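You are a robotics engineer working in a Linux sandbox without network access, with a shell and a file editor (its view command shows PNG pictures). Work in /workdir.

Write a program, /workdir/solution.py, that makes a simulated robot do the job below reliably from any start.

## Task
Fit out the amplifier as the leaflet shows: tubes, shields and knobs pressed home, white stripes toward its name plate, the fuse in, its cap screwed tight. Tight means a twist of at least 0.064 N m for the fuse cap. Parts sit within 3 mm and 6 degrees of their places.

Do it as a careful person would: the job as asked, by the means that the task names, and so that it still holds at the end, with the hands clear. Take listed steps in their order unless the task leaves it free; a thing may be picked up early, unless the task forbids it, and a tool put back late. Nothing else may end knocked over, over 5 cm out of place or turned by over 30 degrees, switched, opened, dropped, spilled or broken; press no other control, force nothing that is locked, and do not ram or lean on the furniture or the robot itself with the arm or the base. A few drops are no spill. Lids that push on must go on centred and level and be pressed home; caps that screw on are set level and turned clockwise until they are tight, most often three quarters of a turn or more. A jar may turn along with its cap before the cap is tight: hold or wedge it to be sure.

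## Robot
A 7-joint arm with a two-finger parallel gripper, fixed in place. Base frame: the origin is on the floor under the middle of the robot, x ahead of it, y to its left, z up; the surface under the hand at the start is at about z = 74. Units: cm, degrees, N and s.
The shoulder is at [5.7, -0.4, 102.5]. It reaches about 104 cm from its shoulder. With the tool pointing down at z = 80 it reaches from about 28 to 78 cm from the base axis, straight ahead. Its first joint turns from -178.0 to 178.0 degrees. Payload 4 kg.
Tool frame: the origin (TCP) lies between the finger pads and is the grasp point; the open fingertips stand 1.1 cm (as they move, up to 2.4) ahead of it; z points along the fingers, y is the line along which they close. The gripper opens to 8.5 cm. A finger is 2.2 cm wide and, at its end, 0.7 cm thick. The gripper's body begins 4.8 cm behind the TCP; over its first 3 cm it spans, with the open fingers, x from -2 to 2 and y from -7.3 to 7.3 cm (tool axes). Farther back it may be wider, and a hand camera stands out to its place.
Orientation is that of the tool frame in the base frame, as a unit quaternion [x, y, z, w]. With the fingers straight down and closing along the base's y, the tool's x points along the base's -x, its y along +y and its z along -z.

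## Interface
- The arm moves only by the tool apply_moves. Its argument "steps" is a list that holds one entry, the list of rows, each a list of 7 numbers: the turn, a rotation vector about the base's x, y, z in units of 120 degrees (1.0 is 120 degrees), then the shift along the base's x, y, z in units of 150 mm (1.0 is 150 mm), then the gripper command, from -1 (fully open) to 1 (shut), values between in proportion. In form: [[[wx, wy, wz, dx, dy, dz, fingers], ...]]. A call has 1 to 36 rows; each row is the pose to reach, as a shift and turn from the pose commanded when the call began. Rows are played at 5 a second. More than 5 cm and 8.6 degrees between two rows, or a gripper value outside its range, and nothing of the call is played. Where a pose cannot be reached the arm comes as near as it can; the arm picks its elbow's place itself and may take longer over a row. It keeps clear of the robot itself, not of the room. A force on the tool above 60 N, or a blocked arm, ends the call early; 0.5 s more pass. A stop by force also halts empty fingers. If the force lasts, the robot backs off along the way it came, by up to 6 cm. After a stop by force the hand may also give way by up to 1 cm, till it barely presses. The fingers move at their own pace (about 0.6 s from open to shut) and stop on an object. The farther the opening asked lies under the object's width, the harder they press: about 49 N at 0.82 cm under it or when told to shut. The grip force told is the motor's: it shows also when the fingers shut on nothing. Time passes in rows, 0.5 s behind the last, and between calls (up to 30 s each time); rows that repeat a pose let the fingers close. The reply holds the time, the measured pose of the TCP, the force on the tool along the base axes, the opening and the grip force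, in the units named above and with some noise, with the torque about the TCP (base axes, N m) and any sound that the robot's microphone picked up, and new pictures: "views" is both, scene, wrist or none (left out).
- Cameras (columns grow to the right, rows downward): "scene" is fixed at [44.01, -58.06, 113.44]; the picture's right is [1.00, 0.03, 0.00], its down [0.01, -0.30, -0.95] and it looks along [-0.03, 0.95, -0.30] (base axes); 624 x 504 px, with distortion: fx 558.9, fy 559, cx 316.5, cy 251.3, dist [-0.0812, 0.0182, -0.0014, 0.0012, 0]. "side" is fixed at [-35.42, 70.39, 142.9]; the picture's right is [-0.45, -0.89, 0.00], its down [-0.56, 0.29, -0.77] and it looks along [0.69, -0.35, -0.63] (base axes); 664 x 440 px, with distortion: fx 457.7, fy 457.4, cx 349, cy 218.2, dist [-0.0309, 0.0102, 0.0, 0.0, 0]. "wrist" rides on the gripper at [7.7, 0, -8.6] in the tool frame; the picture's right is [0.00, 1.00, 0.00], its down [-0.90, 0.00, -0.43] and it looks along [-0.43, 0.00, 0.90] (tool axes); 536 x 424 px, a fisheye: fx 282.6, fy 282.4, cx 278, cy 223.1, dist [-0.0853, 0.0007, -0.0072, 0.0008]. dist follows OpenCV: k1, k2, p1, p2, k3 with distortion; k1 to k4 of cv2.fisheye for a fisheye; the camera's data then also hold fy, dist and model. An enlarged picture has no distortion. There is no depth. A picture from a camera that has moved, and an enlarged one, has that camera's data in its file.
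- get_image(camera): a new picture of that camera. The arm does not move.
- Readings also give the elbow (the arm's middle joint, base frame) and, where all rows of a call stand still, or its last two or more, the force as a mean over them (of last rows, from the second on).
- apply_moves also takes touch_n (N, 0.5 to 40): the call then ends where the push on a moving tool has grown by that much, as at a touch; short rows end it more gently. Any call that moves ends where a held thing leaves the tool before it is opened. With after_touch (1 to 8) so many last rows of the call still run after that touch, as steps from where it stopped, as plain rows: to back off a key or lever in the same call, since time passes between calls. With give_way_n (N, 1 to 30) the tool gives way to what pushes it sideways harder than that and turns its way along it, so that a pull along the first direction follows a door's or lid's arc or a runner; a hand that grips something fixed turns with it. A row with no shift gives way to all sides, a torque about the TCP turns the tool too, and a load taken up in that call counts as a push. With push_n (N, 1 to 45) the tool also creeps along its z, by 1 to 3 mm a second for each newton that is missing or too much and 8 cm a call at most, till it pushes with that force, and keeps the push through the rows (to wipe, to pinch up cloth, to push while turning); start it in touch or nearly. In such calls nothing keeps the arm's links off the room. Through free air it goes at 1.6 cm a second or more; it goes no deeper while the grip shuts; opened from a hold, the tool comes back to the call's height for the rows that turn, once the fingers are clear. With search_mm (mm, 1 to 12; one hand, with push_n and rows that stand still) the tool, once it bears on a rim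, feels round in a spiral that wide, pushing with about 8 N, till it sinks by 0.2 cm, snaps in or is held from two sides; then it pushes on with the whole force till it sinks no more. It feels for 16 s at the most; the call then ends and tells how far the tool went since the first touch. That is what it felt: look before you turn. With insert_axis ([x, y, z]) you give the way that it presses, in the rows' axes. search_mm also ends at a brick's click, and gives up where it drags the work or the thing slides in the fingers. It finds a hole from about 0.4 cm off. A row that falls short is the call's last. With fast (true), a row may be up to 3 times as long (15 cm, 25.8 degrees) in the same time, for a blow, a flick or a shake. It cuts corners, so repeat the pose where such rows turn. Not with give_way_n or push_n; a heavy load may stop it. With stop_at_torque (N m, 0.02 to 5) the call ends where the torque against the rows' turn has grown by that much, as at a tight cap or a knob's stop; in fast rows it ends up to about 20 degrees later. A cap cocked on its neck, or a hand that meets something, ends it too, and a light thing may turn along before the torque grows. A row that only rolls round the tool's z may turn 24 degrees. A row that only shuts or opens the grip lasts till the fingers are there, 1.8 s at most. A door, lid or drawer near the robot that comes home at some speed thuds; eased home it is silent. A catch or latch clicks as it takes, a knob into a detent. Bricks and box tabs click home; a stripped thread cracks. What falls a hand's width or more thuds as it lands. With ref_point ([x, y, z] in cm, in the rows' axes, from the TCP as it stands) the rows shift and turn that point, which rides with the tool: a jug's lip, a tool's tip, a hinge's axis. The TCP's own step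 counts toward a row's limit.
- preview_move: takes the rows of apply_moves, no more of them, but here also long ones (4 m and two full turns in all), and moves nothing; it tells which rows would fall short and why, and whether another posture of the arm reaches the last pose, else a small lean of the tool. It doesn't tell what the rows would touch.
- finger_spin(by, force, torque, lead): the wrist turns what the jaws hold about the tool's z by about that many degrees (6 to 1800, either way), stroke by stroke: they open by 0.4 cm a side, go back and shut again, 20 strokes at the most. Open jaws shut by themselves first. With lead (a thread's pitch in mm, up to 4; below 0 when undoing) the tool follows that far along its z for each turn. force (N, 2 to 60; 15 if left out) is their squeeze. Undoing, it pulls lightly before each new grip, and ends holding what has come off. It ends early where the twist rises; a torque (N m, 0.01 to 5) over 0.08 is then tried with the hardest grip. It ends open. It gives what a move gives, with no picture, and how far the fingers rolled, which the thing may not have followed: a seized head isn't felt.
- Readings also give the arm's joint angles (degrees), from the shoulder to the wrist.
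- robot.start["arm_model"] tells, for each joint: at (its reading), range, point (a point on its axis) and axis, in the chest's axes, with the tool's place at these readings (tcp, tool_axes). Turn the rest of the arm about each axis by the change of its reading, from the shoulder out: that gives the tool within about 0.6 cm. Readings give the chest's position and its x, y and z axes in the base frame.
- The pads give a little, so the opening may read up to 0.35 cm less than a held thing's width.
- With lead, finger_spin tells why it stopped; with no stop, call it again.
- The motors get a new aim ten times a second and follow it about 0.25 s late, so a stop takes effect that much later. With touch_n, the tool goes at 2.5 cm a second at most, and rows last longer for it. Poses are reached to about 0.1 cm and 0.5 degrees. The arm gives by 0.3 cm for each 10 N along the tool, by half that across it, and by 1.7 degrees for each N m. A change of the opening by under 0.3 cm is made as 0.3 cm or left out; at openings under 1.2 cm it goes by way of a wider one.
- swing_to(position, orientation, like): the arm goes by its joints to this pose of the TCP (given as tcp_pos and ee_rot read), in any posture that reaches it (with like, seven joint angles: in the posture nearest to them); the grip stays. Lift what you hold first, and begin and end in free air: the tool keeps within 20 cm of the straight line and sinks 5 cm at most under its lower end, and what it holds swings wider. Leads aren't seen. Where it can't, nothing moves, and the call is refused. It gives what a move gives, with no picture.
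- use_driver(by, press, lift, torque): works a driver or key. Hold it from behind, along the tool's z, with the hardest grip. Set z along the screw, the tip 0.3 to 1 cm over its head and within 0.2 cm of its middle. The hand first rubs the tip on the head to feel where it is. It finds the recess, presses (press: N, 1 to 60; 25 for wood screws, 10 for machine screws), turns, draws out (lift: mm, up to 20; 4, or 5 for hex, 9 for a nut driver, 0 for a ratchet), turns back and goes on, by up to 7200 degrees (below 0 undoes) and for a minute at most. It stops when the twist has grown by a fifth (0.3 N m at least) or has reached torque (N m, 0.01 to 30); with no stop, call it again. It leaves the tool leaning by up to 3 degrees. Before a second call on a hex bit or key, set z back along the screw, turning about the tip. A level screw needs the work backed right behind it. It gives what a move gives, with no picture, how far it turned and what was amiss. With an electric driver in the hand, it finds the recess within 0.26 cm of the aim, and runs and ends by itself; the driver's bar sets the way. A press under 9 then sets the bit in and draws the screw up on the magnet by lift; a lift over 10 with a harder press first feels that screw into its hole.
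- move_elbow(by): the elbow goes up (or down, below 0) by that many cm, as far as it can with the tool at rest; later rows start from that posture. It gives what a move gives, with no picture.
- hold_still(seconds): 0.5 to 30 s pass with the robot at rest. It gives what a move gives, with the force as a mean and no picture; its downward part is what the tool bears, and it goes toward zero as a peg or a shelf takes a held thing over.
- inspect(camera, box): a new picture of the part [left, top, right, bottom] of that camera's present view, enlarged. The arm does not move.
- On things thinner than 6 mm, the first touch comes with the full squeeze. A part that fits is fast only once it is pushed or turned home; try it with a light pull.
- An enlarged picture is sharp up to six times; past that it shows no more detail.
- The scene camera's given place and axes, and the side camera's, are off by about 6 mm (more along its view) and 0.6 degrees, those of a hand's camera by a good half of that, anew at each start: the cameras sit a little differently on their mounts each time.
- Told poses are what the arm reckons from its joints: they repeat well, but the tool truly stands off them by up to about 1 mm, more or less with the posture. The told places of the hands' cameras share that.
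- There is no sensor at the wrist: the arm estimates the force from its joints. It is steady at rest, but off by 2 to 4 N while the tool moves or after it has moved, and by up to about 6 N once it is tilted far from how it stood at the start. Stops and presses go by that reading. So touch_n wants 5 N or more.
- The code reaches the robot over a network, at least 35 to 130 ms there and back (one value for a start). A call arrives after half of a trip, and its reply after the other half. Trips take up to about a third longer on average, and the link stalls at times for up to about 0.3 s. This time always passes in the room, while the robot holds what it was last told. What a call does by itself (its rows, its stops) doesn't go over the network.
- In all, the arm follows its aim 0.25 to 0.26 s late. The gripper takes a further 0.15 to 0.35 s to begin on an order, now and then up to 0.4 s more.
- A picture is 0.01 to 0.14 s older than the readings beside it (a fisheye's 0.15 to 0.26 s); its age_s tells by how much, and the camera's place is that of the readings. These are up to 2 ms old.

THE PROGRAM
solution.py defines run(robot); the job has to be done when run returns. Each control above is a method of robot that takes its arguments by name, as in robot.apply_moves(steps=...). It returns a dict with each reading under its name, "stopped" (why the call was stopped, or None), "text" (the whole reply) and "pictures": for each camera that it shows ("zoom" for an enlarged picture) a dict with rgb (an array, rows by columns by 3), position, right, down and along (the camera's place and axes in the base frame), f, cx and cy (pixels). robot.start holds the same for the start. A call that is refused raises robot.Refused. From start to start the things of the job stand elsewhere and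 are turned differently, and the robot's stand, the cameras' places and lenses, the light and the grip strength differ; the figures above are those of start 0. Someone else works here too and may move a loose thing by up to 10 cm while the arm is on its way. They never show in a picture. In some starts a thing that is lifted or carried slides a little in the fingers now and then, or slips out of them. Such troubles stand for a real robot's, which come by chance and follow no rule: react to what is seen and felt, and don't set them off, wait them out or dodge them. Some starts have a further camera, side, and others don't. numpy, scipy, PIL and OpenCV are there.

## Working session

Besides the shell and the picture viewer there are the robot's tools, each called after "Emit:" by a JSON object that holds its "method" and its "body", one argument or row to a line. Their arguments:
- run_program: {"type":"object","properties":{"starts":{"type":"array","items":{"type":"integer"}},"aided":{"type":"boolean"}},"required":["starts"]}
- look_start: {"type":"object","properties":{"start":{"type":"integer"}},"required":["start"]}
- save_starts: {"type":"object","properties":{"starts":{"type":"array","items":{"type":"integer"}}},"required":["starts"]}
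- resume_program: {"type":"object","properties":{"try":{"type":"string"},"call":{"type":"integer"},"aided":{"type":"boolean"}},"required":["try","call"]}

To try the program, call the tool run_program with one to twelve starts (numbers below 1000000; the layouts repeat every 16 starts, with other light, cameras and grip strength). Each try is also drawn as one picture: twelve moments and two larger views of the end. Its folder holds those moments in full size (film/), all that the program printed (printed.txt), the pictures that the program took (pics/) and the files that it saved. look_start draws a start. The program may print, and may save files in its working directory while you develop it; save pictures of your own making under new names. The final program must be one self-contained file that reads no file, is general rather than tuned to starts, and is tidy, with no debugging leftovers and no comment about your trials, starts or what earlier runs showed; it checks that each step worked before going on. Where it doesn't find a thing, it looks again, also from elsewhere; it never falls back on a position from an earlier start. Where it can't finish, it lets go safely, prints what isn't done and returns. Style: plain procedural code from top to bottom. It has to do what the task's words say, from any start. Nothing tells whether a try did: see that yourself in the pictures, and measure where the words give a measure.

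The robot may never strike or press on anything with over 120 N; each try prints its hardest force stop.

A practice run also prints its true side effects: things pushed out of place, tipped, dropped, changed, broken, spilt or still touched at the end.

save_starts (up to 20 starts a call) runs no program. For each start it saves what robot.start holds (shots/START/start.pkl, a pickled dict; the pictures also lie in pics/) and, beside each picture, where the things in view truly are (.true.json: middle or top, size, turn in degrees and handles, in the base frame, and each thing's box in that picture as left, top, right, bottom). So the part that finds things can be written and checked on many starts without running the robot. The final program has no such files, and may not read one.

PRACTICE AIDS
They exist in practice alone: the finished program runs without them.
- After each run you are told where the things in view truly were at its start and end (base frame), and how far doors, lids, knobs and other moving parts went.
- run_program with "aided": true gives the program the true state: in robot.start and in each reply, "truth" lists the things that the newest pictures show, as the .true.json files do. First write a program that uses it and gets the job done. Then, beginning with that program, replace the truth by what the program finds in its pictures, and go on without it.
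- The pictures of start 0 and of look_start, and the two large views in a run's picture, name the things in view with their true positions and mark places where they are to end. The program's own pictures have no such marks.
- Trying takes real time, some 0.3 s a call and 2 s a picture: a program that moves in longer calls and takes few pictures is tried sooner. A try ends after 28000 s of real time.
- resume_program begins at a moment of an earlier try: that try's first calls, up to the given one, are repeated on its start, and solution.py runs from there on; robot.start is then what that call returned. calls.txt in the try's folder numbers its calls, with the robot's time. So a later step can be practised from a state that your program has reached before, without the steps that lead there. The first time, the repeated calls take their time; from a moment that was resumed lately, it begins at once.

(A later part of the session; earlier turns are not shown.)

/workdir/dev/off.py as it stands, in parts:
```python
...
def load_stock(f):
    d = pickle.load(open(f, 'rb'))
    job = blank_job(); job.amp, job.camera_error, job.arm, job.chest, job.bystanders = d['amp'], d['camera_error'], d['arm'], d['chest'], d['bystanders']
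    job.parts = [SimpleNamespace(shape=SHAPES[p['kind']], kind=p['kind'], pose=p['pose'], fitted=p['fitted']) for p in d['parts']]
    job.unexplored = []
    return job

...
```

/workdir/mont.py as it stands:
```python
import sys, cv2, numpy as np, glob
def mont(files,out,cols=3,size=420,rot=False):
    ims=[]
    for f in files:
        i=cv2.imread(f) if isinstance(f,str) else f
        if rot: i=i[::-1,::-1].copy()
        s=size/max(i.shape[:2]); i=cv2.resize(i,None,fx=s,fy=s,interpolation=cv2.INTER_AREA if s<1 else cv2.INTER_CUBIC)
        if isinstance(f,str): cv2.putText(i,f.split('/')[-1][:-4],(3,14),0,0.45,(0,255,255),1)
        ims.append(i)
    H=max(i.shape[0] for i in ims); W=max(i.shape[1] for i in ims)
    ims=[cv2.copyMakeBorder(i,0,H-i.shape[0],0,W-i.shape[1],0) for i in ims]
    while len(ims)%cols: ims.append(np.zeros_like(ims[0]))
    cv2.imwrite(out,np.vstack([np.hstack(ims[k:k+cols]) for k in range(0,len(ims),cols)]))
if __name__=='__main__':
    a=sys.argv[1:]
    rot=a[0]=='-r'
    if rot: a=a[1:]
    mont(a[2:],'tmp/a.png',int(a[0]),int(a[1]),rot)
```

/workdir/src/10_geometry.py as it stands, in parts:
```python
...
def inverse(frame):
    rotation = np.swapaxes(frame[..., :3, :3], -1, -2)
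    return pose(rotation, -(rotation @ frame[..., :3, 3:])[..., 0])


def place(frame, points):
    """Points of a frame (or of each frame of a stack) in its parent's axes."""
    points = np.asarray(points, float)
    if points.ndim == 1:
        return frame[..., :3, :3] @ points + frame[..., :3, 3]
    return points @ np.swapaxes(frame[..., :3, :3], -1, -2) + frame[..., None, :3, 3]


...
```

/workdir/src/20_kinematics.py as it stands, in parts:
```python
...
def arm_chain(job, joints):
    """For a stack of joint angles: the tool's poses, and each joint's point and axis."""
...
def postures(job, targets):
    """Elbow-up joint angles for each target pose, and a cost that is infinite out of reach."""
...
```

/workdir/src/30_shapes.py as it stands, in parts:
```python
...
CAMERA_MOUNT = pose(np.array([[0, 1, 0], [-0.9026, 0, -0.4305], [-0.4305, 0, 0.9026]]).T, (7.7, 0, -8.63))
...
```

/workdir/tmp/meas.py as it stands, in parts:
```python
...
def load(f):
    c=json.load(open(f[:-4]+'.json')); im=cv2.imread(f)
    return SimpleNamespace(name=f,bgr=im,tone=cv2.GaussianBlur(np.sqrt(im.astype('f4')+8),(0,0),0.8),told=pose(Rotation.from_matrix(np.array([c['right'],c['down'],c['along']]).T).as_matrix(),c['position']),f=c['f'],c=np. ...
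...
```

View /workdir/runs/019_start16/film.png

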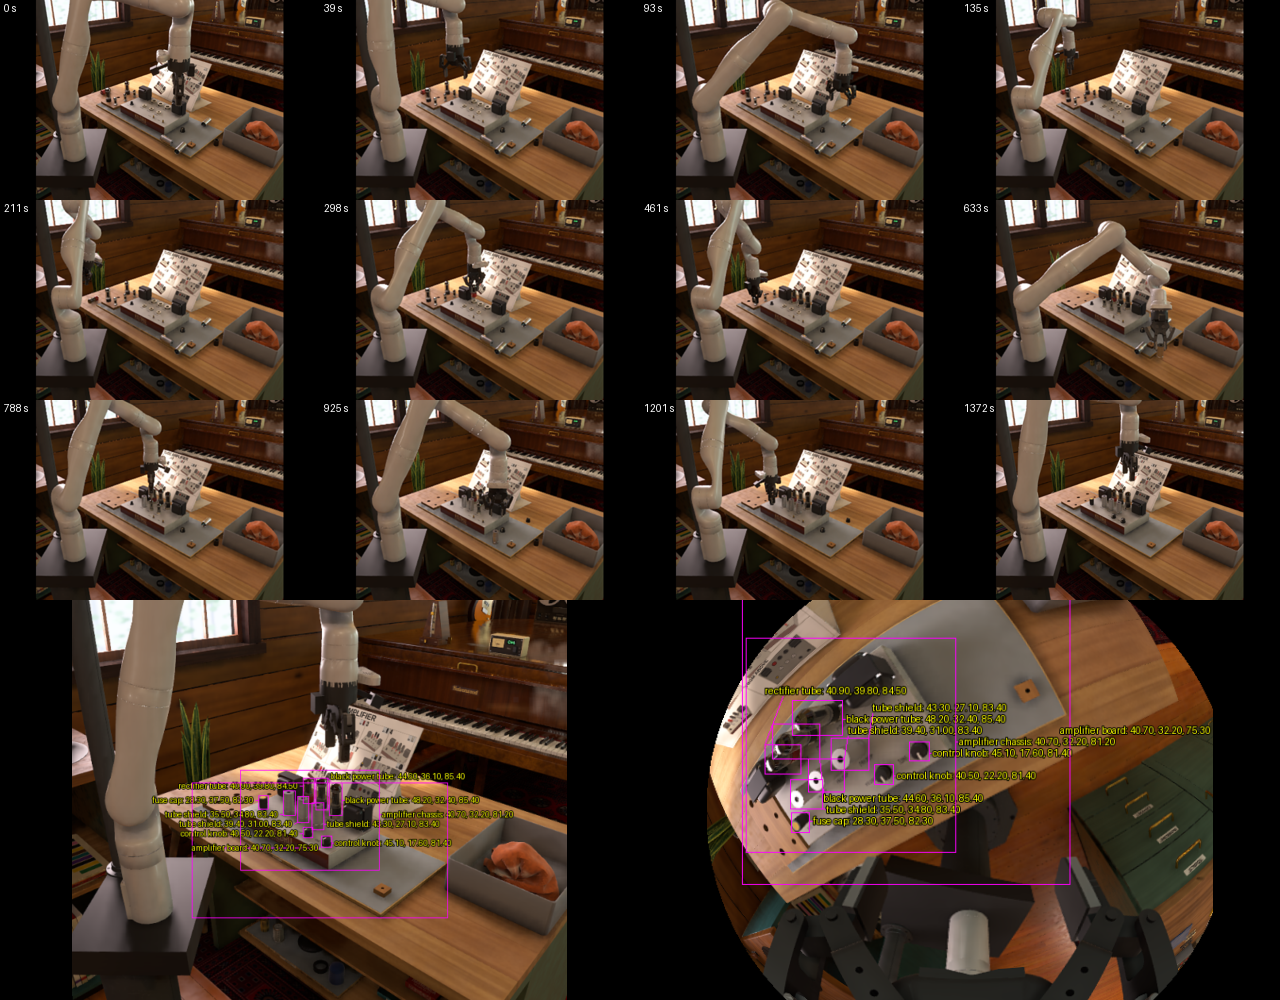

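```bash
cd /workdir && ls -l --time-style=full-iso runs/019_start*/{log.txt,stock.pkl,film.png} | awk '{print $7,$9}'; tail -3 tmp/mem.txt; sort -k2 -n tmp/mem.txt | head -2; grep -n "===== knob" runs/019_start20/log.txt; awk '/===== knob/{c++} c>=2' runs/019_start20/log.txt | cut -c1-250 | head -50
```

```text
00:00:00.000000000 runs/019_start16/film.png
21:50:07.794450553 runs/019_start16/log.txt
21:24:02.945112625 runs/019_start16/stock.pkl
00:00:00.000000000 runs/019_start18/film.png
21:49:42.586449632 runs/019_start18/log.txt
21:24:27.977631413 runs/019_start18/stock.pkl
00:00:00.000000000 runs/019_start20/film.png
21:55:33.718462465 runs/019_start20/log.txt
21:24:15.559906543 runs/019_start20/stock.pkl
00:00:00.000000000 runs/019_start22/film.png
21:53:51.486458729 runs/019_start22/log.txt
21:24:20.529391657 runs/019_start22/stock.pkl
22:29:34
Mem:            3984         290        3780          13          74        3693
 22:29:34 up  5:29,  0 users,  load average: 0.00, 0.00, 0.00
 21:15:34 up  4:15,  0 users,  load average: 0.37, 0.08, 0.03
 21:17:34 up  4:17,  0 users,  load average: 0.05, 0.05, 0.02
279:1293.2 ===== knob (7.0, -7.2, 81.75)
297:1364.2 ===== knob (13.5, -7.2, 81.75)
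1364.2 ===== knob (13.5, -7.2, 81.75)
1372.4 located knob 0.63 0.03
1372.4 stripe [0.57 0.13 2.24]
1372.4 foot [14.51, -15.44, 75.23] tilt 98.6 az -84 spin 167.7
1372.4       truth: off [-0.01  0.09  0.03] tilt 99 99 yaw 123 112.0
1372.4 move: pitch 105 cost 6.7 open 1.1 to [28.4 -3.1 76.4] tilt 90
1381.0 last look 0.58 [ 0.01 -0.03  0.  ] [ 0.  -0.   0.2]
1381.0       truth: off [-0.    0.06  0.03] tilt 99 99 yaw 123 112.0
1386.4 shut 2.4 40.7 [2.1, 0.4, 1.3] [ 0.01  0.01 -0.07]
1387.6 TROUBLE the fingers missed the knob
1403.6 located knob 0.56 0.09
1403.6 better 0.6 0.0 0.0
1403.6 stripe [0.6  0.16 1.63]
1403.6 foot [14.49, -15.46, 75.31] tilt 98.8 az -83 spin 166.3
1403.6       truth: off [-0.03  0.1   0.1 ] tilt 99 99 yaw 121 113.0
1403.6 move: pitch 105 cost 6.6 open 1.1 to [28.4 -3.1 76.4] tilt 90
1416.5 last look 0.64 [ 0.03  0.04 -0.  ] [-0.  0. -0.]
1416.5       truth: off [-0.    0.14  0.1 ] tilt 99 99 yaw 121 113.0
1422.0 shut 2.4 41.4 [1.0, 0.6, -0.5] [-0.02 -0.03 -0.03]
1423.1 TROUBLE the fingers missed the knob
1439.2 located knob 0.61 0.06
1439.2 better 0.64 0.0 0.0
1439.2 stripe [0.51 0.17 1.33]
1439.2 foot [14.46, -15.46, 75.3] tilt 98.8 az -83 spin 164.6
1439.2       truth: off [0.05 0.11 0.09] tilt 99 99 yaw 120 113.0
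1439.2 move: pitch 105 cost 6.6 open 1.1 to [28.4 -3.1 76.4] tilt 90
1451.6 last look 0.62 [ 0.04  0.04 -0.  ] [-0.   0.   0.2]
1451.6       truth: off [0.09 0.14 0.09] tilt 99 99 yaw 120 113.0
1457.0 shut 2.4 40.7 [1.5, 0.4, -0.5] [ 0.02 -0.02  0.01]
1458.2 TROUBLE the fingers missed the knob
1474.1 located knob 0.54 0.07
1474.1 stripe [0.61 0.13 1.95]
1474.1 foot [14.46, -15.46, 75.25] tilt 98.9 az -83 spin 168.3
1474.1       truth: off [0.05 0.11 0.04] tilt 99 99 yaw 123 113.0
1474.1 move: pitch 105 cost 6.6 open 1.1 to [28.4 -3.1 76.4] tilt 90
1486.7 last look 0.61 [ 0.   -0.01 -0.  ] [-0.   0.  -0.2]
1486.7       truth: off [0.05 0.1  0.04] tilt 99 99 yaw 123 113.0
1492.1 shut 2.4 41.1 [-0.1, 0.7, -0.2] [ 0.01  0.   -0.05]
1493.3 TROUBLE the fingers missed the knob
1509.2 located knob 0.61 0.02
1509.2 stripe [0.47 0.17 1.4 ]
1509.2 foot [14.46, -15.46, 75.26] tilt 98.8 az -83 spin 164.7
1509.2       truth: off [0.05 0.11 0.05] tilt 99 99 yaw 120 113.0
1509.2 move: pitch 105 cost 6.6 open 1.1 to [28.4 -3.1 76.4] tilt 90
1522.0 last look 0.61 [0.02 0.01 0.  ] [ 0.  -0.   0.1]
1522.0       truth: off [0.07 0.12 0.05] tilt 99 99 yaw 120 113.0
1527.5 shut 2.4 40.9 [0.6, 0.7, 1.7] [-0.01  0.02  0.01]
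1528.6 TROUBLE the fingers missed the knob
1544.4 located knob 0.56 0.09
1544.4 better 0.6 0.0 0.0
```

```bash
cd /workdir && awk '/===== fuse cap/{c++} c>=1' runs/019_start22/log.txt | cut -c1-230 | grep -v "push\|unloaded" | head -120; grep -n "found\|secure" runs/019_start22/log.txt | cut -c1-200
```

```text
 944.3 ===== fuse cap (-12.45, -5.0, 82.0)
 952.5 located fuse cap 0.68 0.23
 952.5 foot [21.17, 3.69, 76.36] tilt 90.3 az -150 spin 27.0
 952.5       truth: off [-0.06  0.06 -0.06] tilt 90 90 yaw -63 29.0
 952.5 move: pitch 105 cost 6.9 open 1.1 to [25.9  4.5 76.4] tilt 90
 966.4 last look 0.63 [ 0.02 -0.   -0.  ] [0.  0.  0.2]
 966.4       truth: off [-0.05  0.05 -0.06] tilt 90 90 yaw -63 29.0
 971.7 shut 2.24 43.8 [0.1, -0.7, 0.4] [0.02 0.   0.  ]
 973.8       truth: off [-0.04  0.07 -0.  ] tilt 89 89 yaw 128 26.0
 973.8 held 0.49 foot [ 0.04 -0.02  0.06] turn [-0.1 -1.1 -0.3] top 0.0
 980.9       truth: off [-0.05 -0.   -0.06] tilt 90 90 yaw -161 94.0
 980.9 held 0.5 foot [ 0.02 -0.03  0.02] turn [-0.1 -0.2 -0.5] top 0.0
 984.3 touch [25.87, 4.48, 76.33] F [-1.4, 0.8, 3.9] T [-0.1, -0.08, -0.07] gap 2.24 stop: None []
 998.3 located fuse cap 0.71 0.05
 998.3 foot [25.82, 4.48, 76.35] tilt 89.8 az -85 spin -60.2
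 998.3       truth: off [-0.02  0.08 -0.05] tilt 90 90 yaw -150 94.0
 998.3 move: pitch 63 cost 9.5 open 1.1 to [26.   4.5 75.2] tilt 0
1011.5 last look 0.74 [-0.03 -0.02 -0.  ] [ 0.  -0.   0.1]
1011.5       truth: off [-0.05  0.06 -0.06] tilt 90 90 yaw -148 94.0
1016.9 shut 2.28 43.9 [-0.5, 0.3, -1.8] [ 0.03 -0.05  0.03]
1019.0       truth: off [-0.04 -0.03  0.03] tilt 89 89 yaw -164 92.0
1019.0 held 0.66 foot [0.03 0.02 0.03] turn [-0.   0.7 -0.1] top 0.0
1035.0       truth: off [0.04 0.04 0.15] tilt 1 0 yaw 56 -109.0
1035.0 held 0.57 foot [0.03 0.   0.01] turn [-0.1 -0.3 -0.3] top 0.0
1038.5 touch [26.04, 4.58, 75.31] F [0.0, 0.1, -1.7] T [0.19, 0.01, -0.01] gap 2.28 stop: stopped in row 7: the force on the tool changed by as much as was asked; the commanded pose now lies on the row's line, as far along as the 
1040.8 move: pitch 0 cost 2.6 open 1.1 to [-12.4  -5.   80.8] tilt 0
1056.8 last look 0.75 [-0.1   0.04 -0.  ] [-0.  0.  0.]
1056.8       truth: off [-0.03  0.03 -0.  ] tilt 0 0 yaw 57 -109.0
1062.2 shut 2.24 44.3 [0.0, 0.2, -1.2] [ 0.05 -0.01  0.04]
1065.1       truth: off [0.05 0.03 0.01] tilt 0 0 yaw 57 -109.0
1065.1 held 0.73 foot [0.03 0.01 0.01] turn [ 0.1  0.5 -0. ] top 0.0
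1080.3       truth: off [ 0.02 -0.01 -0.04] tilt 0 0 yaw -45 149.0
1080.3 held 0.45 foot [0.05 0.   0.03] turn [-0.1  0.4  0. ] top 0.0
1087.4 touch [-12.48, -4.97, 81.38] F [-0.4, 0.2, -1.3] T [0.08, -0.17, -0.13] gap 2.24 stop: stopped in row 25: the force on the tool changed by as much as was asked; the commanded pose now lies on the row's line, as far along as
1152.3 spin 1030.0 6 None 0.11 
1174.5 spin 43.0 3 the twist at the wrist rose to the torque asked for 0.09 
1185.9 spin 1.0 2 the twist at the wrist rose to the torque asked for 0.11 
1240.7 more 0.16 2.0 2 the twist at the wrist rose to the torque asked for 
1252.4 more 0.2 2.0 2 the twist at the wrist rose to the torque asked for 
1264.0 more 0.26 2.0 2 the twist at the wrist rose to the torque asked for 
1275.5 more 0.35 8.0 2 the twist at the wrist rose to the torque asked for 
1311.7 more 0.5 150.0 5 None 
1323.9 check 0.69 [-0.05  0.02  0.01] 0.1 foot [-12.5, -4.98, 80.81] tilt 0.0 az 0 spin 0.0
1323.9 ===== knob (7.0, -7.2, 81.75)
1332.8 located knob 0.76 0.08
1332.8 stripe [ 1.18 -0.03 15.13]
1332.8 foot [19.53, 15.46, 73.97] tilt 1.7 az 139 spin -4.4
1332.8       truth: off [-0.03  0.03 -0.03] tilt 2 0 yaw -94 -96.0
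1332.8 move: pitch 0 cost 5.9 open 1.1 to [ 7.  -7.2 80.5] tilt 0
1346.4 last look 0.61 [-0. -0.  0.] [ 0.  -0.  -0.1]
1346.4       truth: off [-0.04  0.03 -0.03] tilt 2 0 yaw -94 -96.0
1351.3 shut 2.07 43.7 [0.0, -0.6, -0.5] [ 0.07  0.02 -0.01]
1353.5       truth: off [-0.01 -0.01 -0.08] tilt 2 0 yaw -95 -96.0
1353.5 held 0.58 foot [ 0.01 -0.02  0.01] turn [-0.4  0.1  0.2] top -1.6
1360.2       truth: off [-0.02  0.04 -0.06] tilt 0 2 yaw -90 -90.0
1360.2 held 0.53 foot [ 0.01 -0.01  0.01] turn [-0.1  0.3  0. ] top -0.2
1366.2 touch [7.03, -7.2, 80.53] F [-0.3, -0.5, 0.5] T [0.21, -0.14, -0.04] gap 2.07 stop: stopped in row 20: the force on the tool changed by as much as was asked; the commanded pose now lies on the row's line, as far along as th
1382.8 stripe [ 1.13 -0.02  7.66]
1382.8 check 0.7 [-0.03 -0.04  0.  ] 0.0 foot [6.96, -7.24, 80.51] tilt 0.0 az 0 spin 1.0
1382.8 ===== knob (13.5, -7.2, 81.75)
1392.1 located knob 0.75 0.05
1392.1 stripe [ 1.26 -0.03 12.42]
1392.1 foot [35.61, 3.47, 75.21] tilt 1.7 az 157 spin -143.3
1392.1       truth: off [-0.02  0.04  0.01] tilt 2 0 yaw 127 127.0
1392.1 move: pitch 0 cost 4.1 open 1.1 to [13.5 -7.2 80.5] tilt 0
1403.3 last look -0.41 [0.05 0.01 0.  ] [ 0.  -0.   0.1]
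1403.3 TROUBLE the knob does not show under the hand
1412.6 located knob -0.41 0.09
1412.6 better -0.24 2.3 57.0
1412.6 TROUBLE the knob is not where it was
1424.1 found knob 0.77 foot [31.52, 0.32, 75.13] tilt 2.1 az -174 spin 90.0
1431.8 located knob 0.78 0.04
1431.8 stripe [ 1.34 -0.02 12.34]
1431.8 foot [31.49, 0.3, 75.16] tilt 2.1 az 166 spin -155.7
1431.8       truth: off [ 0.    0.07 -0.03] tilt 2 0 yaw 114 116.0
1431.8 move: pitch 0 cost 4.1 open 1.1 to [13.5 -7.2 80.5] tilt 0
1445.5 last look 0.41 [-0.04 -0.07  0.  ] [ 0.  -0.   0.6]
1445.5       truth: off [-0.04 -0.01 -0.03] tilt 2 0 yaw 115 116.0
1450.8 shut 2.03 43.7 [0.2, -0.1, -0.7] [0.02 0.05 0.02]
1452.8       truth: off [-0.05  0.01 -0.11] tilt 2 0 yaw 115 116.0
1452.8 held 0.4 foot [ 0.02 -0.01  0.01] turn [-0.1  0.6 -0.1] top -0.8
1466.8       truth: off [ 0.    0.06 -0.1 ] tilt 1 2 yaw -90 -88.0
1466.8 held 0.66 foot [-0.01  0.02 -0.02] turn [0.2 1.  0.2] top -3.2
1473.2 touch [13.49, -7.15, 80.51] F [-0.6, 0.2, -0.2] T [-0.02, -0.2, 0.01] gap 2.03 stop: stopped in row 20: the force on the tool changed by as much as was asked; the commanded pose now lies on the row's line, as far along as t
1486.1 stripe [ 1.08 -0.02  8.61]
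1486.1 check 0.68 [-0.03 -0.05 -0.03] 0.1 foot [13.47, -7.26, 80.47] tilt 0.0 az 0 spin 6.1
1486.1 TROUBLE the knob's stripe does not face the name plate
1496.2 located knob 0.71 0.12
1496.2 stripe [ 1.05 -0.03 12.32]
1496.2 foot [13.53, -7.2, 80.41] tilt 2.3 az -163 spin 7.4
1496.2       truth: off [-0.03  0.03 -0.09] tilt 2 0 yaw -83 -84.0
1496.2 move: pitch 0 cost 3.8 open 1.1 to [13.5 -7.2 80.5] tilt 0
1507.0 last look 0.72 [ 0.01 -0.    0.  ] [-0.   0.  -0.9]
1507.0       truth: off [-0.01  0.03 -0.09] tilt 2 0 yaw -83 -84.0
1512.1 shut 2.07 44.2 [-0.6, -1.1, 0.1] [-0.    0.04 -0.01]
1514.2       truth: off [ 0.03  0.03 -0.06] tilt 2 0 yaw -83 -84.0
1514.2 held 0.66 foot [ 0.03 -0.    0.02] turn [-0.1  0.1  0. ] top -0.8
1516.3       truth: off [ 0.01  0.09 -0.1 ] tilt 0 3 yaw -90 -90.0
1516.3 held 0.64 foot [ 0.01  0.01 -0.  ] turn [-0.   0.4  0. ] top 2.1
1522.4 touch [13.52, -7.19, 80.58] F [-0.7, -0.9, 0.8] T [0.14, -0.13, -0.1] gap 2.07 stop: stopped in row 20: the force on the tool changed by as much as was asked; the commanded pose now lies on the row's line, as far along as t
1537.4 stripe [ 1.12 -0.02  8.67]
1537.4 check 0.64 [-0.01 -0.06 -0.04] 0.1 foot [13.49, -7.26, 80.46] tilt 0.0 az 0 spin -2.5
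1:  78.4 found small tube 0.61 foot [-24.51, 7.53, 75.9] tilt 0.4 az -105 spin -0.0
2:  78.4 found small tube 0.61 foot [-24.52, -7.49, 75.9] tilt 0.3 az -44 spin 0.0
3:  78.4 found small tube 0.6 foot [-24.5, 0.0, 75.9] tilt 0.4 az -128 spin -0.0
4:  78.4 found power tube 0.55 foot [-31.5, 7.51, 75.59] tilt 0.1 az 156 spin 0.0
5:  78.4 found fuse 0.55 foot [31.51, -7.52, 75.2] tilt 0.3 az -42 spin 0.0
6:  87.3 found knob 0.64 foot [35.61, 3.46, 75.26] tilt 1.1 az 154 spin 90.0
7:  96.5 found fuse cap 0.72 foot [21.27, 3.48, 76.34] tilt 89.7 az -151 spin -148.0
8: 105.7 found shield 0.64 foot [31.21, -16.27, 76.63] tilt 89.9 az 52 spin 53.6
9: 116.4 found shield 0.62 foot [19.52, -13.81, 76.72] tilt 90.6 az 72 spin -107.9
10: 127.1 found knob 0.7 foot [19.52, 15.49, 74.04] tilt 0.6 az 155 spin 90.0
11: 136.7 found shield 0.67 foot [30.54, 15.11, 75.5] tilt 90.6 az 147 spin -61.0
12: 148.1 found power tube 0.58 foot [-20.61, -18.61, 76.75] tilt 89.0 az 88 spin 88.8
13: 158.2 found rectifier 0.57 foot [-45.38, 8.8, 75.66] tilt 89.8 az -93 spin -91.8
14: 158.2 ===== secure shield 0.4999999999999999
304:1424.1 found knob 0.77 foot [31.52, 0.32, 75.13] tilt 2.1 az -174 spin 90.0
```

```bash
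cd /workdir && grep -n -B12 -A14 "TROUBLE the arm stopped" runs/019_start20/log.txt | cut -c1-260; grep -n "short\|secure\|better\|nudged\|on top\|pressed\|met" runs/019_start*/log.txt | cut -c1-200 | grep -v "better 0.6.* 0.0 0.0" | head -40
```

```text
80- 417.8       truth: off [-0.16  0.05 -0.01] tilt 91 90 yaw 138 138.0
81- 417.8 move: pitch 90 cost 6.6 open 1.1 to [-46.3 -15.7  75.6] tilt 90
82- 429.5 last look 0.47 [-0.01  0.   -0.01] [ 0.  -0.  -0.3]
83- 429.5       truth: off [-0.16  0.04 -0.02] tilt 91 90 yaw 138 138.0
84- 435.2 shut 3.12 40.4 [0.5, 0.3, -0.8] [0.01 0.04 0.03]
85- 437.7       truth: off [-0.13 -0.01  0.01] tilt 91 90 yaw 138 138.0
86- 437.7 held 0.46 foot [-0.03 -0.03 -0.02] turn [-0.  -0.1  0.4] top 0.0
87- 442.9       truth: off [-0.11  0.08  0.01] tilt 90 90 yaw 93 93.0
88- 442.9 held 0.37 foot [ 0.01 -0.03  0.01] turn [-0.   0.1  0.1] top 0.0
89- 446.4 touch [-46.33, -15.66, 75.58] F [2.7, -2.2, 4.8] T [0.15, 0.3, -0.1] gap 3.12 stop: None []
90- 457.7 short 2.77 [-1.3 -1.3  3.1] chest axes: [[1.0, -0.0001, -0.0008], [0.0001, 1.0, 0.0002], [0.0008, -0.0002, 1.0]]
91- 459.8 short 2.65 [-1.2 -2.6  3.1] stopped in row 1: the arm was blocked (hand on something outside); the commanded pose is now the measured one
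92: 459.8 TROUBLE the arm stopped on its way (stopped in row 1: the arm was blocked (hand on something outside); the commanded pose is now the measured one)
93- 475.5 located power tube 0.21 0.12
94- 475.5 better 0.51 0.23 2.0
95- 475.5 stripe [ 0.11  0.   10.33]
96- 475.5 foot [-46.05, -15.84, 75.61] tilt 89.2 az 48 spin 138.0
97- 475.5       truth: off [0.   0.02 0.1 ] tilt 89 90 yaw 93 93.0
98- 475.5 move: pitch 45 cost 8.1 open 1.1 to [-31.5  -7.5  75.6] tilt 0
99- 491.2 last look 0.43 [-0.05 -0.02  0.  ] [-0.   0.  -0.1]
100- 491.2       truth: off [-0.04 -0.01  0.1 ] tilt 89 90 yaw 93 93.0
101- 497.0 shut 3.19 40.7 [1.2, 0.0, 1.1] [0.04 0.02 0.02]
102- 499.6       truth: off [-0.04  0.01  0.09] tilt 89 90 yaw 93 93.0
103- 499.6 held 0.54 foot [-0.01 -0.02 -0.01] turn [ 0.2 -0.  -0.2] top 0.0
104- 513.6       truth: off [-0.05 -0.01  0.08] tilt 1 1 yaw -79 -75.0
105- 513.6 held 0.35 foot [ 0.01 -0.08 -0.01] turn [ 0.5  0.2 -0.5] top 0.0
106- 519.4 touch [-31.51, -7.44, 75.69] F [0.7, -1.3, 0.2] T [0.06, 0.07, -0.24] gap 3.19 stop: stopped in row 17: the force on the tool changed by as much as was asked; the commanded pose now lies on the row's line, as far along as the tool got ['stops so far
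runs/019_start18/log.txt:14: 171.9 ===== secure shield 0.0
runs/019_start18/log.txt:32: 240.8 short 0.33 [-0.2 -0.2  0. ] chest axes: [[1.0, 0.0, 0.0], [0.0, 1.0, 0.0002], [0.0, -0.0002, 1.0]]
runs/019_start18/log.txt:33: 241.6 short 0.38 [0.2 0.2 0.1] chest axes: [[1.0, 0.0, 0.0], [0.0, 1.0, 0.0], [0.0, 0.0, 1.0]]
runs/019_start18/log.txt:191: 797.7 nudged {} [0.03, -1.78, 81.12] F [-0.2, -1.4, 7.7] T [-0.15, 0.04, 0.1] gap 2.88 stop: None []
runs/019_start18/log.txt:193: 802.1 nudged {'search_mm': 5} [-0.04, -1.71, 80.36] F [-0.7, -0.4, 3.0] T [-0.03, -0.19, 0.05] gap 2.88 stop: stopped in row 8: it sank and bears again, or is held from t
runs/019_start18/log.txt:198: 818.4 on top  F [-0.9, -0.3, 0.4] T [0.01, -0.31, 0.11] gap 0.0 stop: stopped in row 14: the force on the tool changed by as much as was asked; the commanded pose now lie
runs/019_start18/log.txt:199: 820.8 pressed  F [-5.3, -10.0, 44.7] T [-0.41, -0.08, 0.07] gap 0.0 stop: None ['heard: snap']
runs/019_start18/log.txt:260:1061.8 nudged {} [-12.45, -4.93, 81.99] F [-0.1, -3.0, 7.6] T [0.0, -0.04, 0.23] gap 2.25 stop: None []
runs/019_start18/log.txt:262:1067.0 nudged {'search_mm': 5} [-12.6, -4.92, 81.41] F [-0.3, -0.4, 0.9] T [0.06, -0.24, 0.12] gap 2.25 stop: stopped in row 8: it sank and bears again, or is held from tw
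runs/019_start20/log.txt:14: 162.6 ===== secure shield 0.4999999999999999
runs/019_start20/log.txt:90: 457.7 short 2.77 [-1.3 -1.3  3.1] chest axes: [[1.0, -0.0001, -0.0008], [0.0001, 1.0, 0.0002], [0.0008, -0.0002, 1.0]]
runs/019_start20/log.txt:91: 459.8 short 2.65 [-1.2 -2.6  3.1] stopped in row 1: the arm was blocked (hand on something outside); the commanded pose is now the measured one
runs/019_start20/log.txt:92: 459.8 TROUBLE the arm stopped on its way (stopped in row 1: the arm was blocked (hand on something outside); the commanded pose is now the measured one)
runs/019_start20/log.txt:94: 475.5 better 0.51 0.23 2.0
runs/019_start20/log.txt:177: 757.6 nudged {} [-5.49, -1.78, 80.73] F [0.1, -0.9, 8.2] T [-0.13, 0.13, 0.01] gap 2.79 stop: None ['stops so far: 1']
runs/019_start20/log.txt:179: 761.9 nudged {'search_mm': 5} [-5.5, -1.83, 80.12] F [0.5, -0.3, 2.5] T [0.03, 0.05, 0.07] gap 2.79 stop: stopped in row 8: it sank and bears again, or is held from two s
runs/019_start20/log.txt:274:1177.1 nudged {} [-12.37, -4.8, 81.2] F [3.8, -0.3, 8.1] T [-0.03, 0.28, 0.1] gap 2.29 stop: None ['stops so far: 1']
runs/019_start22/log.txt:14: 158.2 ===== secure shield 0.4999999999999999
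runs/019_start22/log.txt:158: 674.0 nudged {} [-5.52, -1.82, 81.21] F [-2.1, 1.1, 7.8] T [-0.22, -0.12, -0.01] gap 2.89 stop: None []
runs/019_start22/log.txt:160: 681.0 nudged {'search_mm': 5} [-5.41, -1.66, 80.44] F [0.7, 0.3, 0.8] T [-0.12, 0.12, 0.09] gap 2.89 stop: stopped in row 8: it sank and bears again, or is held from two 
runs/019_start22/log.txt:167: 706.7 better 0.77 0.17 0.0
runs/019_start22/log.txt:302:1412.6 better -0.24 2.3 57.0
```

```bash
cd /workdir && grep -n "" runs/019_start20/calls.txt | awk -F'[ :]+' '{print}' | grep -E " 4(4[6-9]|5[0-9]|6[0-5])\.[0-9]" | cut -c1-420 | head -20; head -5 runs/019_start20/calls.txt | cut -c1-300; ls runs/019_start20 runs/019_start20/film | head -70 | tr '\n' ' '
```

```text
274:274 446.4 s apply_moves
275:275 448.0 s apply_moves
276:276 449.1 s apply_moves
277:277 450.5 s apply_moves
278:278 451.8 s apply_moves
279:279 453.0 s hold_still
280:280 453.0 s inspect
281:281 457.7 s apply_moves
282:282 459.8 s apply_moves
283:283 461.2 s apply_moves
284:284 462.6 s apply_moves
1 3.4 s apply_moves
2 4.6 s hold_still
3 4.7 s inspect
4 8.7 s swing_to
5 9.9 s hold_still
runs/019_start20: calls.txt film film.png log.txt pics printed.txt records.pkl solution.py state_0216.4.pkl state_0282.0.pkl state_0342.5.pkl state_0405.1.pkl state_0449.1.pkl state_0462.6.pkl state_0522.1.pkl state_0583.8.pkl state_0629.1.pkl state_0669.7.pkl state_0713.4.pkl state_0785.5.pkl state_0843.2.pkl state_0910.2.pkl state_0951.2.pkl state_1020.9.pkl state_1075.0.pkl state_1128.3.pkl state_1293.2.pkl state_1364.2.pkl state_1390.3.pkl state_1425.9.pkl state_1460.9.pkl state_1496.1.pkl state_1531.4.pkl state_1566.1.pkl state_1601.7.pkl state_1637.0.pkl state_1672.7.pkl state_1708.2.pkl state_1743.9.pkl state_1776.1.pkl state_1811.4.pkl state_1842.7.pkl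 state_1874.5.pkl stock.pkl  runs/019_start20/film: 00_0s.png 01_53s.png 02_103s.png 03_171s.png 04_263s.png 05_411s.png 06_677s.png 07_837s.png 08_1035s.png 09_1311s.png 10_1613s.png 11_1914s.png 
```

```bash
cd /workdir && cat dev/off.py | head -70; ls runs/019_start20/pics | sed -n '100,135p' | tr '\n' ' '; python3 - <<'E'
import pickle,glob
for n in range(16):
    s=pickle.load(open(f'/workdir/shots/{n}/start.pkl','rb'))
    print(n,{k:[round(x,1) for x in v['position']] for k,v in s['pictures'].items() if k!='wrist'}, s['tcp_pos'])
E
```

```text
"""offline helpers: exec'd on top of the library"""
import sys, pickle, json, time, glob, re, os
sys.path.insert(0, '/workdir')
for _f in sorted(glob.glob('/workdir/src/*.py')):
    exec(compile(open(_f).read(), _f, 'exec'))
from mont import mont
np.set_printoptions(precision=2, suppress=True, linewidth=200)

def blank_job(start=0):
    s = pickle.load(open(f'/workdir/shots/{start % 16}/start.pkl', 'rb'))
    return start_job(SimpleNamespace(start=s))

def load_png(job, f, opening=8.5):
    c = json.load(open(f[:-4] + '.json')); c['rgb'] = cv2.imread(f)[..., ::-1]
    job.reading = dict(job.reading, finger_gap=opening)
    s = read_picture(job, c); s.name = f
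    return s

def revive(job, s):
    c = dict(rgb=s.rgb, right=s.told[:3, 0], down=s.told[:3, 1], along=s.told[:3, 2], position=s.told[:3, 3], f=s.focus[0], fy=s.focus[1], cx=s.centre[0], cy=s.centre[1], dist=s.fisheye)
    job.reading = dict(job.reading, finger_gap=s.opening)
    return read_picture(job, c)

def load_pkl(f):
    d = pickle.load(open(f, 'rb'))
    job = blank_job(); job.amp, job.camera_error, job.arm, job.chest = d['amp'], d['camera_error'], d['arm'], d['chest']
    return job, [revive(job, s) for s in d['shots']], d

def canvas(shot, scale=1):
    im = np.ascontiguousarray(shot.rgb[..., ::-1].astype(np.uint8))
    return cv2.resize(im, None, fx=scale, fy=scale, interpolation=cv2.INTER_CUBIC) if scale != 1 else im

def dots(im, shot, local, colour=(0, 255, 0), scale=1):
    for u in (project(shot, local) + 0.5) * scale - 0.5:
        if 0 <= u[0] < im.shape[1] - 1 and 0 <= u[1] < im.shape[0] - 1:
            im[int(round(u[1])), int(round(u[0]))] = colour
    return im

def log(job, *words): print(*words)

def where(job, part):
    frame = inverse(job.amp) @ part.pose
    return f"foot {np.round(frame[:3, 3], 2).tolist()} tilt {tilt(frame):.1f} az {bearing(frame[:3, 2]):.0f} spin {bearing(frame[:3, 0]):.1f}"

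def load_stock(f):
    d = pickle.load(open(f, 'rb'))
    job = blank_job(); job.amp, job.camera_error, job.arm, job.chest, job.bystanders = d['amp'], d['camera_error'], d['arm'], d['chest'], d['bystanders']
    job.parts = [SimpleNamespace(shape=SHAPES[p['kind']], kind=p['kind'], pose=p['pose'], fitted=p['fitted']) for p in d['parts']]
    job.unexplored = []
    return job

def overlay(job, shot, shape, frame, size=400, span=None, screens=(), centre=None):
    c = middle(shape, frame) if centre is None else centre
    local = place(inverse(camera_pose(job, shot)), c); u = project(shot, local)
    r = max(8, int((span or (max(shape.length / 2, shape.radius) + 0.7)) * shot.focus[0] / local[2])); k = size / (2 * r)
    M = np.array([[k, 0, size / 2 - k * u[0]], [0, k, size / 2 - k * u[1]]])
    im = cv2.warpAffine(canvas(shot), M, (size, size), flags=cv2.INTER_CUBIC)
    seen = in_cameras(job, [shot], frame)[0]
    pts, _ = part_outline(job, shape, list(screens))(shot, seen)
    for p in project(shot, place(seen, pts)) if len(pts) else ():
        cv2.circle(im, tuple(np.round((M[:, :2] @ p + M[:, 2]) * 16).astype(int).tolist()), 18, (0, 255, 0), -1, cv2.LINE_AA, 4)
    return im

def sheet(ims, cols=4, out='/workdir/tmp/a.png'):
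    ims = list(ims) + [np.zeros_like(ims[0])] * (-len(ims) % cols)
    cv2.imwrite(out, np.vstack([np.hstack(ims[i:i + cols]) for i in range(0, len(ims), cols)]))
1117_zoom.png 112_zoom.json 112_zoom.png 115_zoom.json 115_zoom.png 121_zoom.json 121_zoom.png 125_zoom.json 125_zoom.png 128_zoom.json 128_zoom.png 132_zoom.json 132_zoom.png 137_zoom.json 137_zoom.png 141_zoom.json 141_zoom.png 148_zoom.json 148_zoom.png 156_zoom.json 156_zoom.png 164_zoom.json 164_zoom.png 176_zoom.json 176_zoom.png 179_zoom.json 179_zoom.png 190_zoom.json 190_zoom.png 198_zoom.json 198_zoom.png 224_zoom.json 224_zoom.png 233_zoom.json 233_zoom.png 239_zoom.json 0 {'scene': [np.float64(44.0), np.float64(-58.1), np.float64(113.4)], 'side': [np.float64(-35.4), np.float64(70.4), np.float64(142.9)]} [44.01, 6.76, 106.62]
1 {'scene': [np.float64(34.6), np.float64(-48.3), np.float64(109.7)], 'side': [np.float64(-30.2), np.float64(42.6), np.float64(169.5)]} [38.47, 25.22, 111.93]
2 {'scene': [np.float64(79.7), np.float64(-67.2), np.float64(132.6)], 'side': [np.float64(97.6), np.float64(-75.6), np.float64(190.8)]} [22.18, 40.3, 107.68]
3 {'scene': [np.float64(45.2), np.float64(-75.6), np.float64(124.9)], 'side': [np.float64(37.3), np.float64(-17.4), np.float64(158.6)]} [3.62, 45.81, 105.04]
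4 {'scene': [np.float64(72.3), np.float64(-28.6), np.float64(128.0)], 'side': [np.float64(-52.2), np.float64(74.7), np.float64(145.8)]} [32.82, 28.1, 112.33]
5 {'scene': [np.float64(-39.4), np.float64(-76.4), np.float64(120.8)], 'side': [np.float64(20.6), np.float64(-61.4), np.float64(142.1)]} [35.04, 29.76, 107.01]
6 {'scene': [np.float64(-2.7), np.float64(-77.9), np.float64(111.6)], 'side': [np.float64(-8.0), np.float64(79.4), np.float64(187.7)]} [45.99, 1.19, 105.74]
7 {'scene': [np.float64(-54.9), np.float64(-62.7), np.float64(109.3)], 'side': [np.float64(37.4), np.float64(63.5), np.float64(187.6)]} [22.21, -30.36, 110.7]
8 {'scene': [np.float64(-43.5), np.float64(90.3), np.float64(126.2)], 'side': [np.float64(38.7), np.float64(-7.2), np.float64(167.0)]} [-3.04, 37.47, 110.67]
9 {'scene': [np.float64(-22.4), np.float64(63.6), np.float64(115.2)], 'side': [np.float64(-11.3), np.float64(-55.8), np.float64(137.6)]} [35.63, 29.03, 104.63]
10 {'scene': [np.float64(-46.0), np.float64(70.8), np.float64(110.8)], 'side': [np.float64(-13.9), np.float64(51.6), np.float64(169.2)]} [48.35, 24.83, 103.65]
11 {'scene': [np.float64(-11.9), np.float64(-61.1), np.float64(124.5)], 'side': [np.float64(-32.6), np.float64(-102.2), np.float64(196.0)]} [43.51, -32.59, 106.27]
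12 {'scene': [np.float64(-5.9), np.float64(-61.4), np.float64(109.2)], 'side': [np.float64(14.4), np.float64(78.7), np.float64(146.9)]} [47.11, -27.14, 104.46]
13 {'scene': [np.float64(72.5), np.float64(-131.4), np.float64(121.4)], 'side': [np.float64(-37.6), np.float64(53.2), np.float64(143.3)]} [27.38, 25.84, 113.09]
14 {'scene': [np.float64(30.9), np.float64(-43.4), np.float64(130.3)], 'side': [np.float64(103.4), np.float64(16.7), np.float64(142.6)]} [44.99, 9.64, 109.25]
15 {'scene': [np.float64(48.2), np.float64(-41.7), np.float64(130.0)], 'side': [np.float64(89.5), np.float64(-58.4), np.float64(214.4)]} [16.54, 42.9, 107.91]
```

View /workdir/runs/019_start20/film.png

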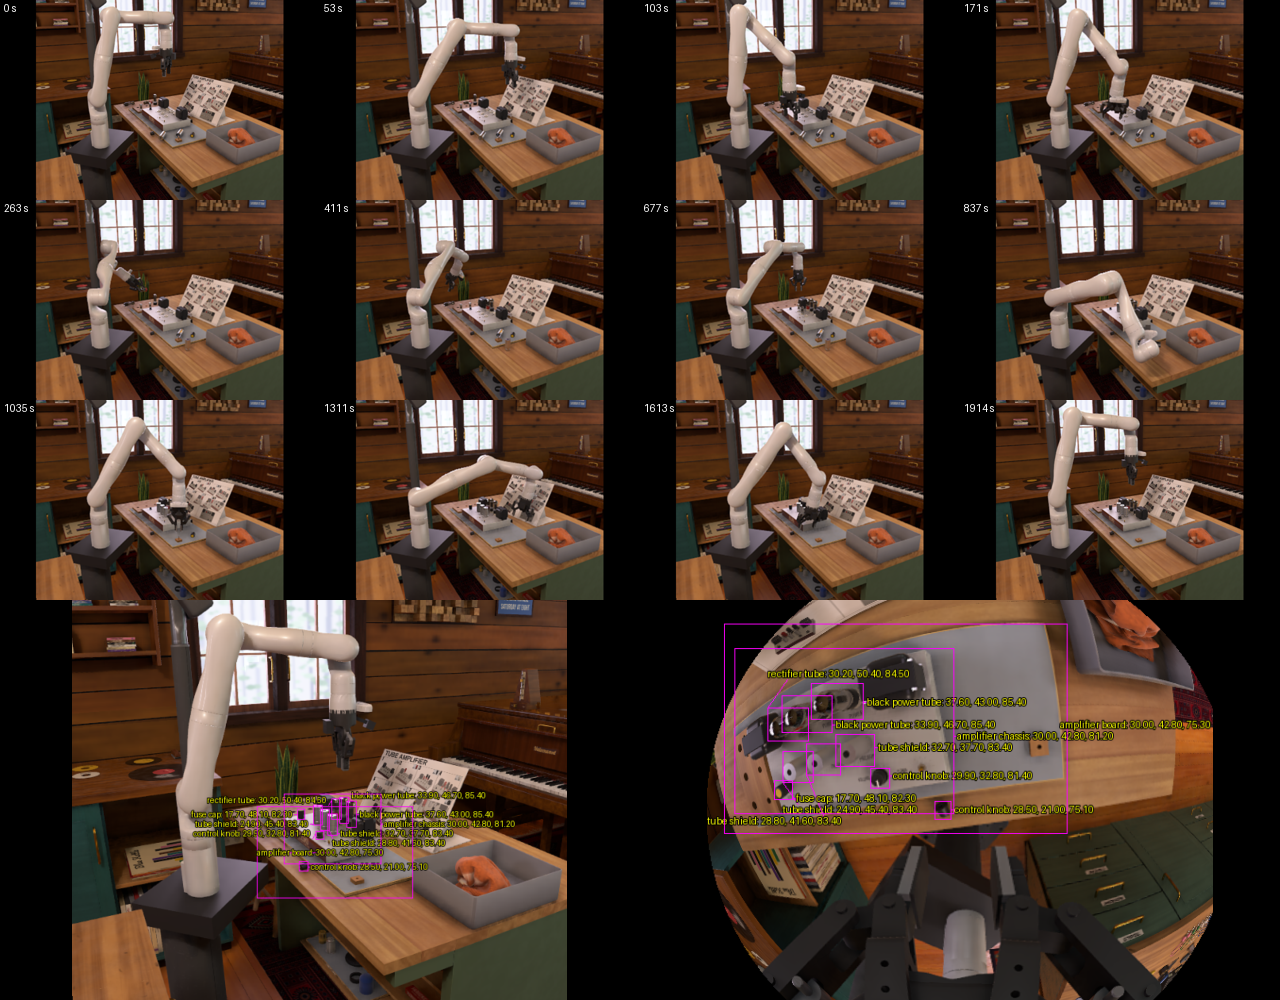

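```bash
cd /workdir && cat > tmp/b1.py <<'E'
exec(open('/workdir/dev/off.py').read())
for n in (280,):
    c=json.load(open(f'runs/019_start20/pics/{n}_zoom.json')); print({k:np.round(v,2) if not isinstance(v,str) else v for k,v in c.items()})
print(sorted(int(f.split('/')[-1].split('_')[0]) for f in glob.glob('runs/019_start20/pics/*zoom.png'))[50:70])
d=pickle.load(open('runs/019_start20/state_0449.1.pkl','rb'))
print(d['aim'], d['amp'])
d2=pickle.load(open('runs/019_start20/state_0462.6.pkl','rb'))
print(d2['aim']); print(inverse(d2['amp'])@d2['aim'])
job=load_stock('runs/019_start20/state_0462.6.pkl')
j,s=postures(job,d2['aim'][None]); print(j,s)
t,p,a=arm_chain(job,j); print(p[0]); print(place(inverse(job.amp),p[0]))
print(place(inverse(job.amp), place(d2['aim'], CAMERA_MOUNT[:3,3])))
E
python3 tmp/b1.py; ls runs/019_start20/pics | grep -v zoom
```

```text
000_scene.json
000_scene.png
000_side.json
000_side.png
000_wrist.json
000_wrist.pngTraceback (most recent call last):
  File "/workdir/tmp/b1.py", line 3, in <module>
    c=json.load(open(f'runs/019_start20/pics/{n}_zoom.json')); print({k:np.round(v,2) if not isinstance(v,str) else v for k,v in c.items()})
                ~~~~^^^^^^^^^^^^^^^^^^^^^^^^^^^^^^^^^^^^^^^^
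FileNotFoundError: [Errno 2] No such file or directory: 'runs/019_start20/pics/280_zoom.json'
```

```bash
cd /workdir && sed -i 's/^for n in (280,):/for n in ():/' tmp/b1.py && python3 tmp/b1.py; python3 mont.py 2 660 runs/019_start20/pics/000_scene.png runs/019_start20/pics/000_side.png runs/019_start16/pics/000_scene.png runs/019_start22/pics/000_scene.png
```

```text
[270, 274, 277, 283, 290, 295, 308, 312, 315, 320, 328, 332, 340, 351, 357, 364, 371, 378, 387, 390]
[[  1.     0.06  -0.   -11.46]
 [  0.06  -1.     0.    64.52]
 [ -0.    -0.    -1.    80.  ]
 [  0.     0.     0.     1.  ]] [[ 0.71  0.71  0.   29.97]
 [-0.71  0.71  0.   42.88]
 [ 0.    0.    1.    0.03]
 [ 0.    0.    0.    1.  ]]
[[  0.65   0.66   0.39 -18.56]
 [  0.55  -0.75   0.37  65.31]
 [  0.53  -0.03  -0.85  88.54]
 [  0.     0.     0.     1.  ]]
[[  0.08   1.     0.02 -50.21]
 [  0.84  -0.07   0.53 -18.34]
 [  0.53  -0.03  -0.85  88.51]
 [  0.     0.     0.     1.  ]]
[[124.61  57.44   1.82  51.73  32.6   68.38 -94.79]] [0.]
[[  6.    -0.01  89.64]
 [  6.44   0.29 102.48]
 [ -3.11  15.25 113.8 ]
 [-13.72  29.49 125.11]
 [-25.    45.63 118.26]
 [-30.47  53.99 114.77]
 [-24.04  60.11 100.58]]
[[ 13.28 -47.3   89.61]
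 [ 13.37 -46.78 102.45]
 [ -3.94 -42.92 113.77]
 [-21.51 -40.31 125.08]
 [-40.89 -36.84 118.23]
 [-50.67 -34.77 114.74]
 [-50.43 -25.89 100.55]]
[-49.76 -16.43  99.91]
```

View /workdir/tmp/a.png

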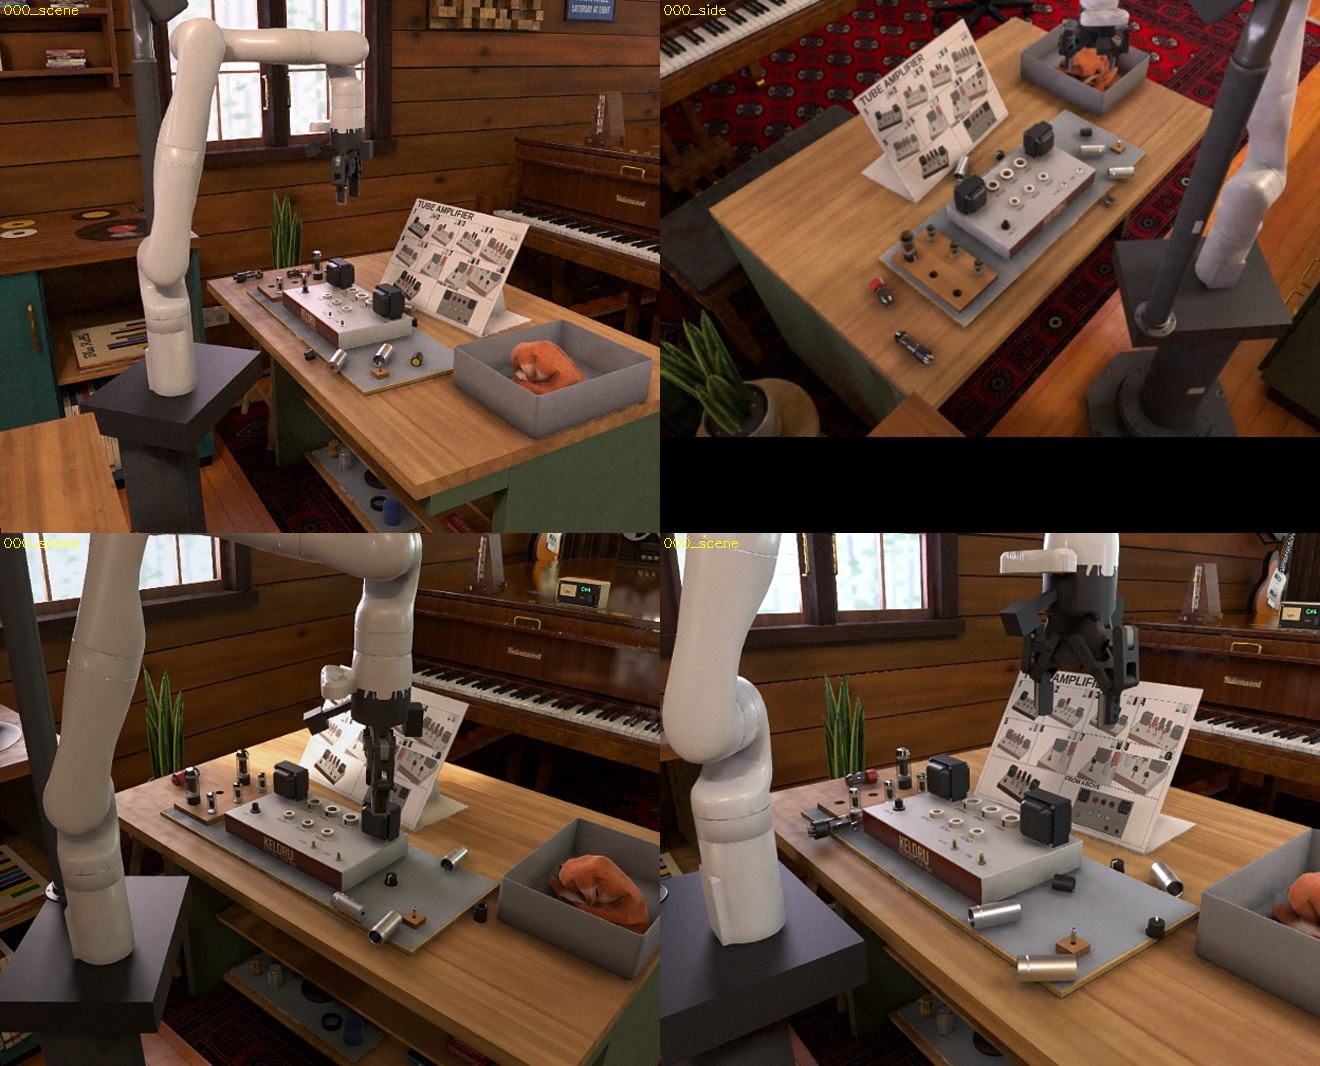

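```bash
cd /workdir && ls shots/0 shots/0/pics; python3 mont.py 4 400 $(for n in 0 1 2 3 4 5 6 7 8 9 10 11 12 13 14 15; do ls shots/$n/pics/*side.png; done)
```

```text
shots/0:
pics
start.pkl

shots/0/pics:
000_scene.json
000_scene.png
000_scene.true.json
000_side.json
000_side.png
000_side.true.json
000_wrist.json
000_wrist.png
000_wrist.true.json
```

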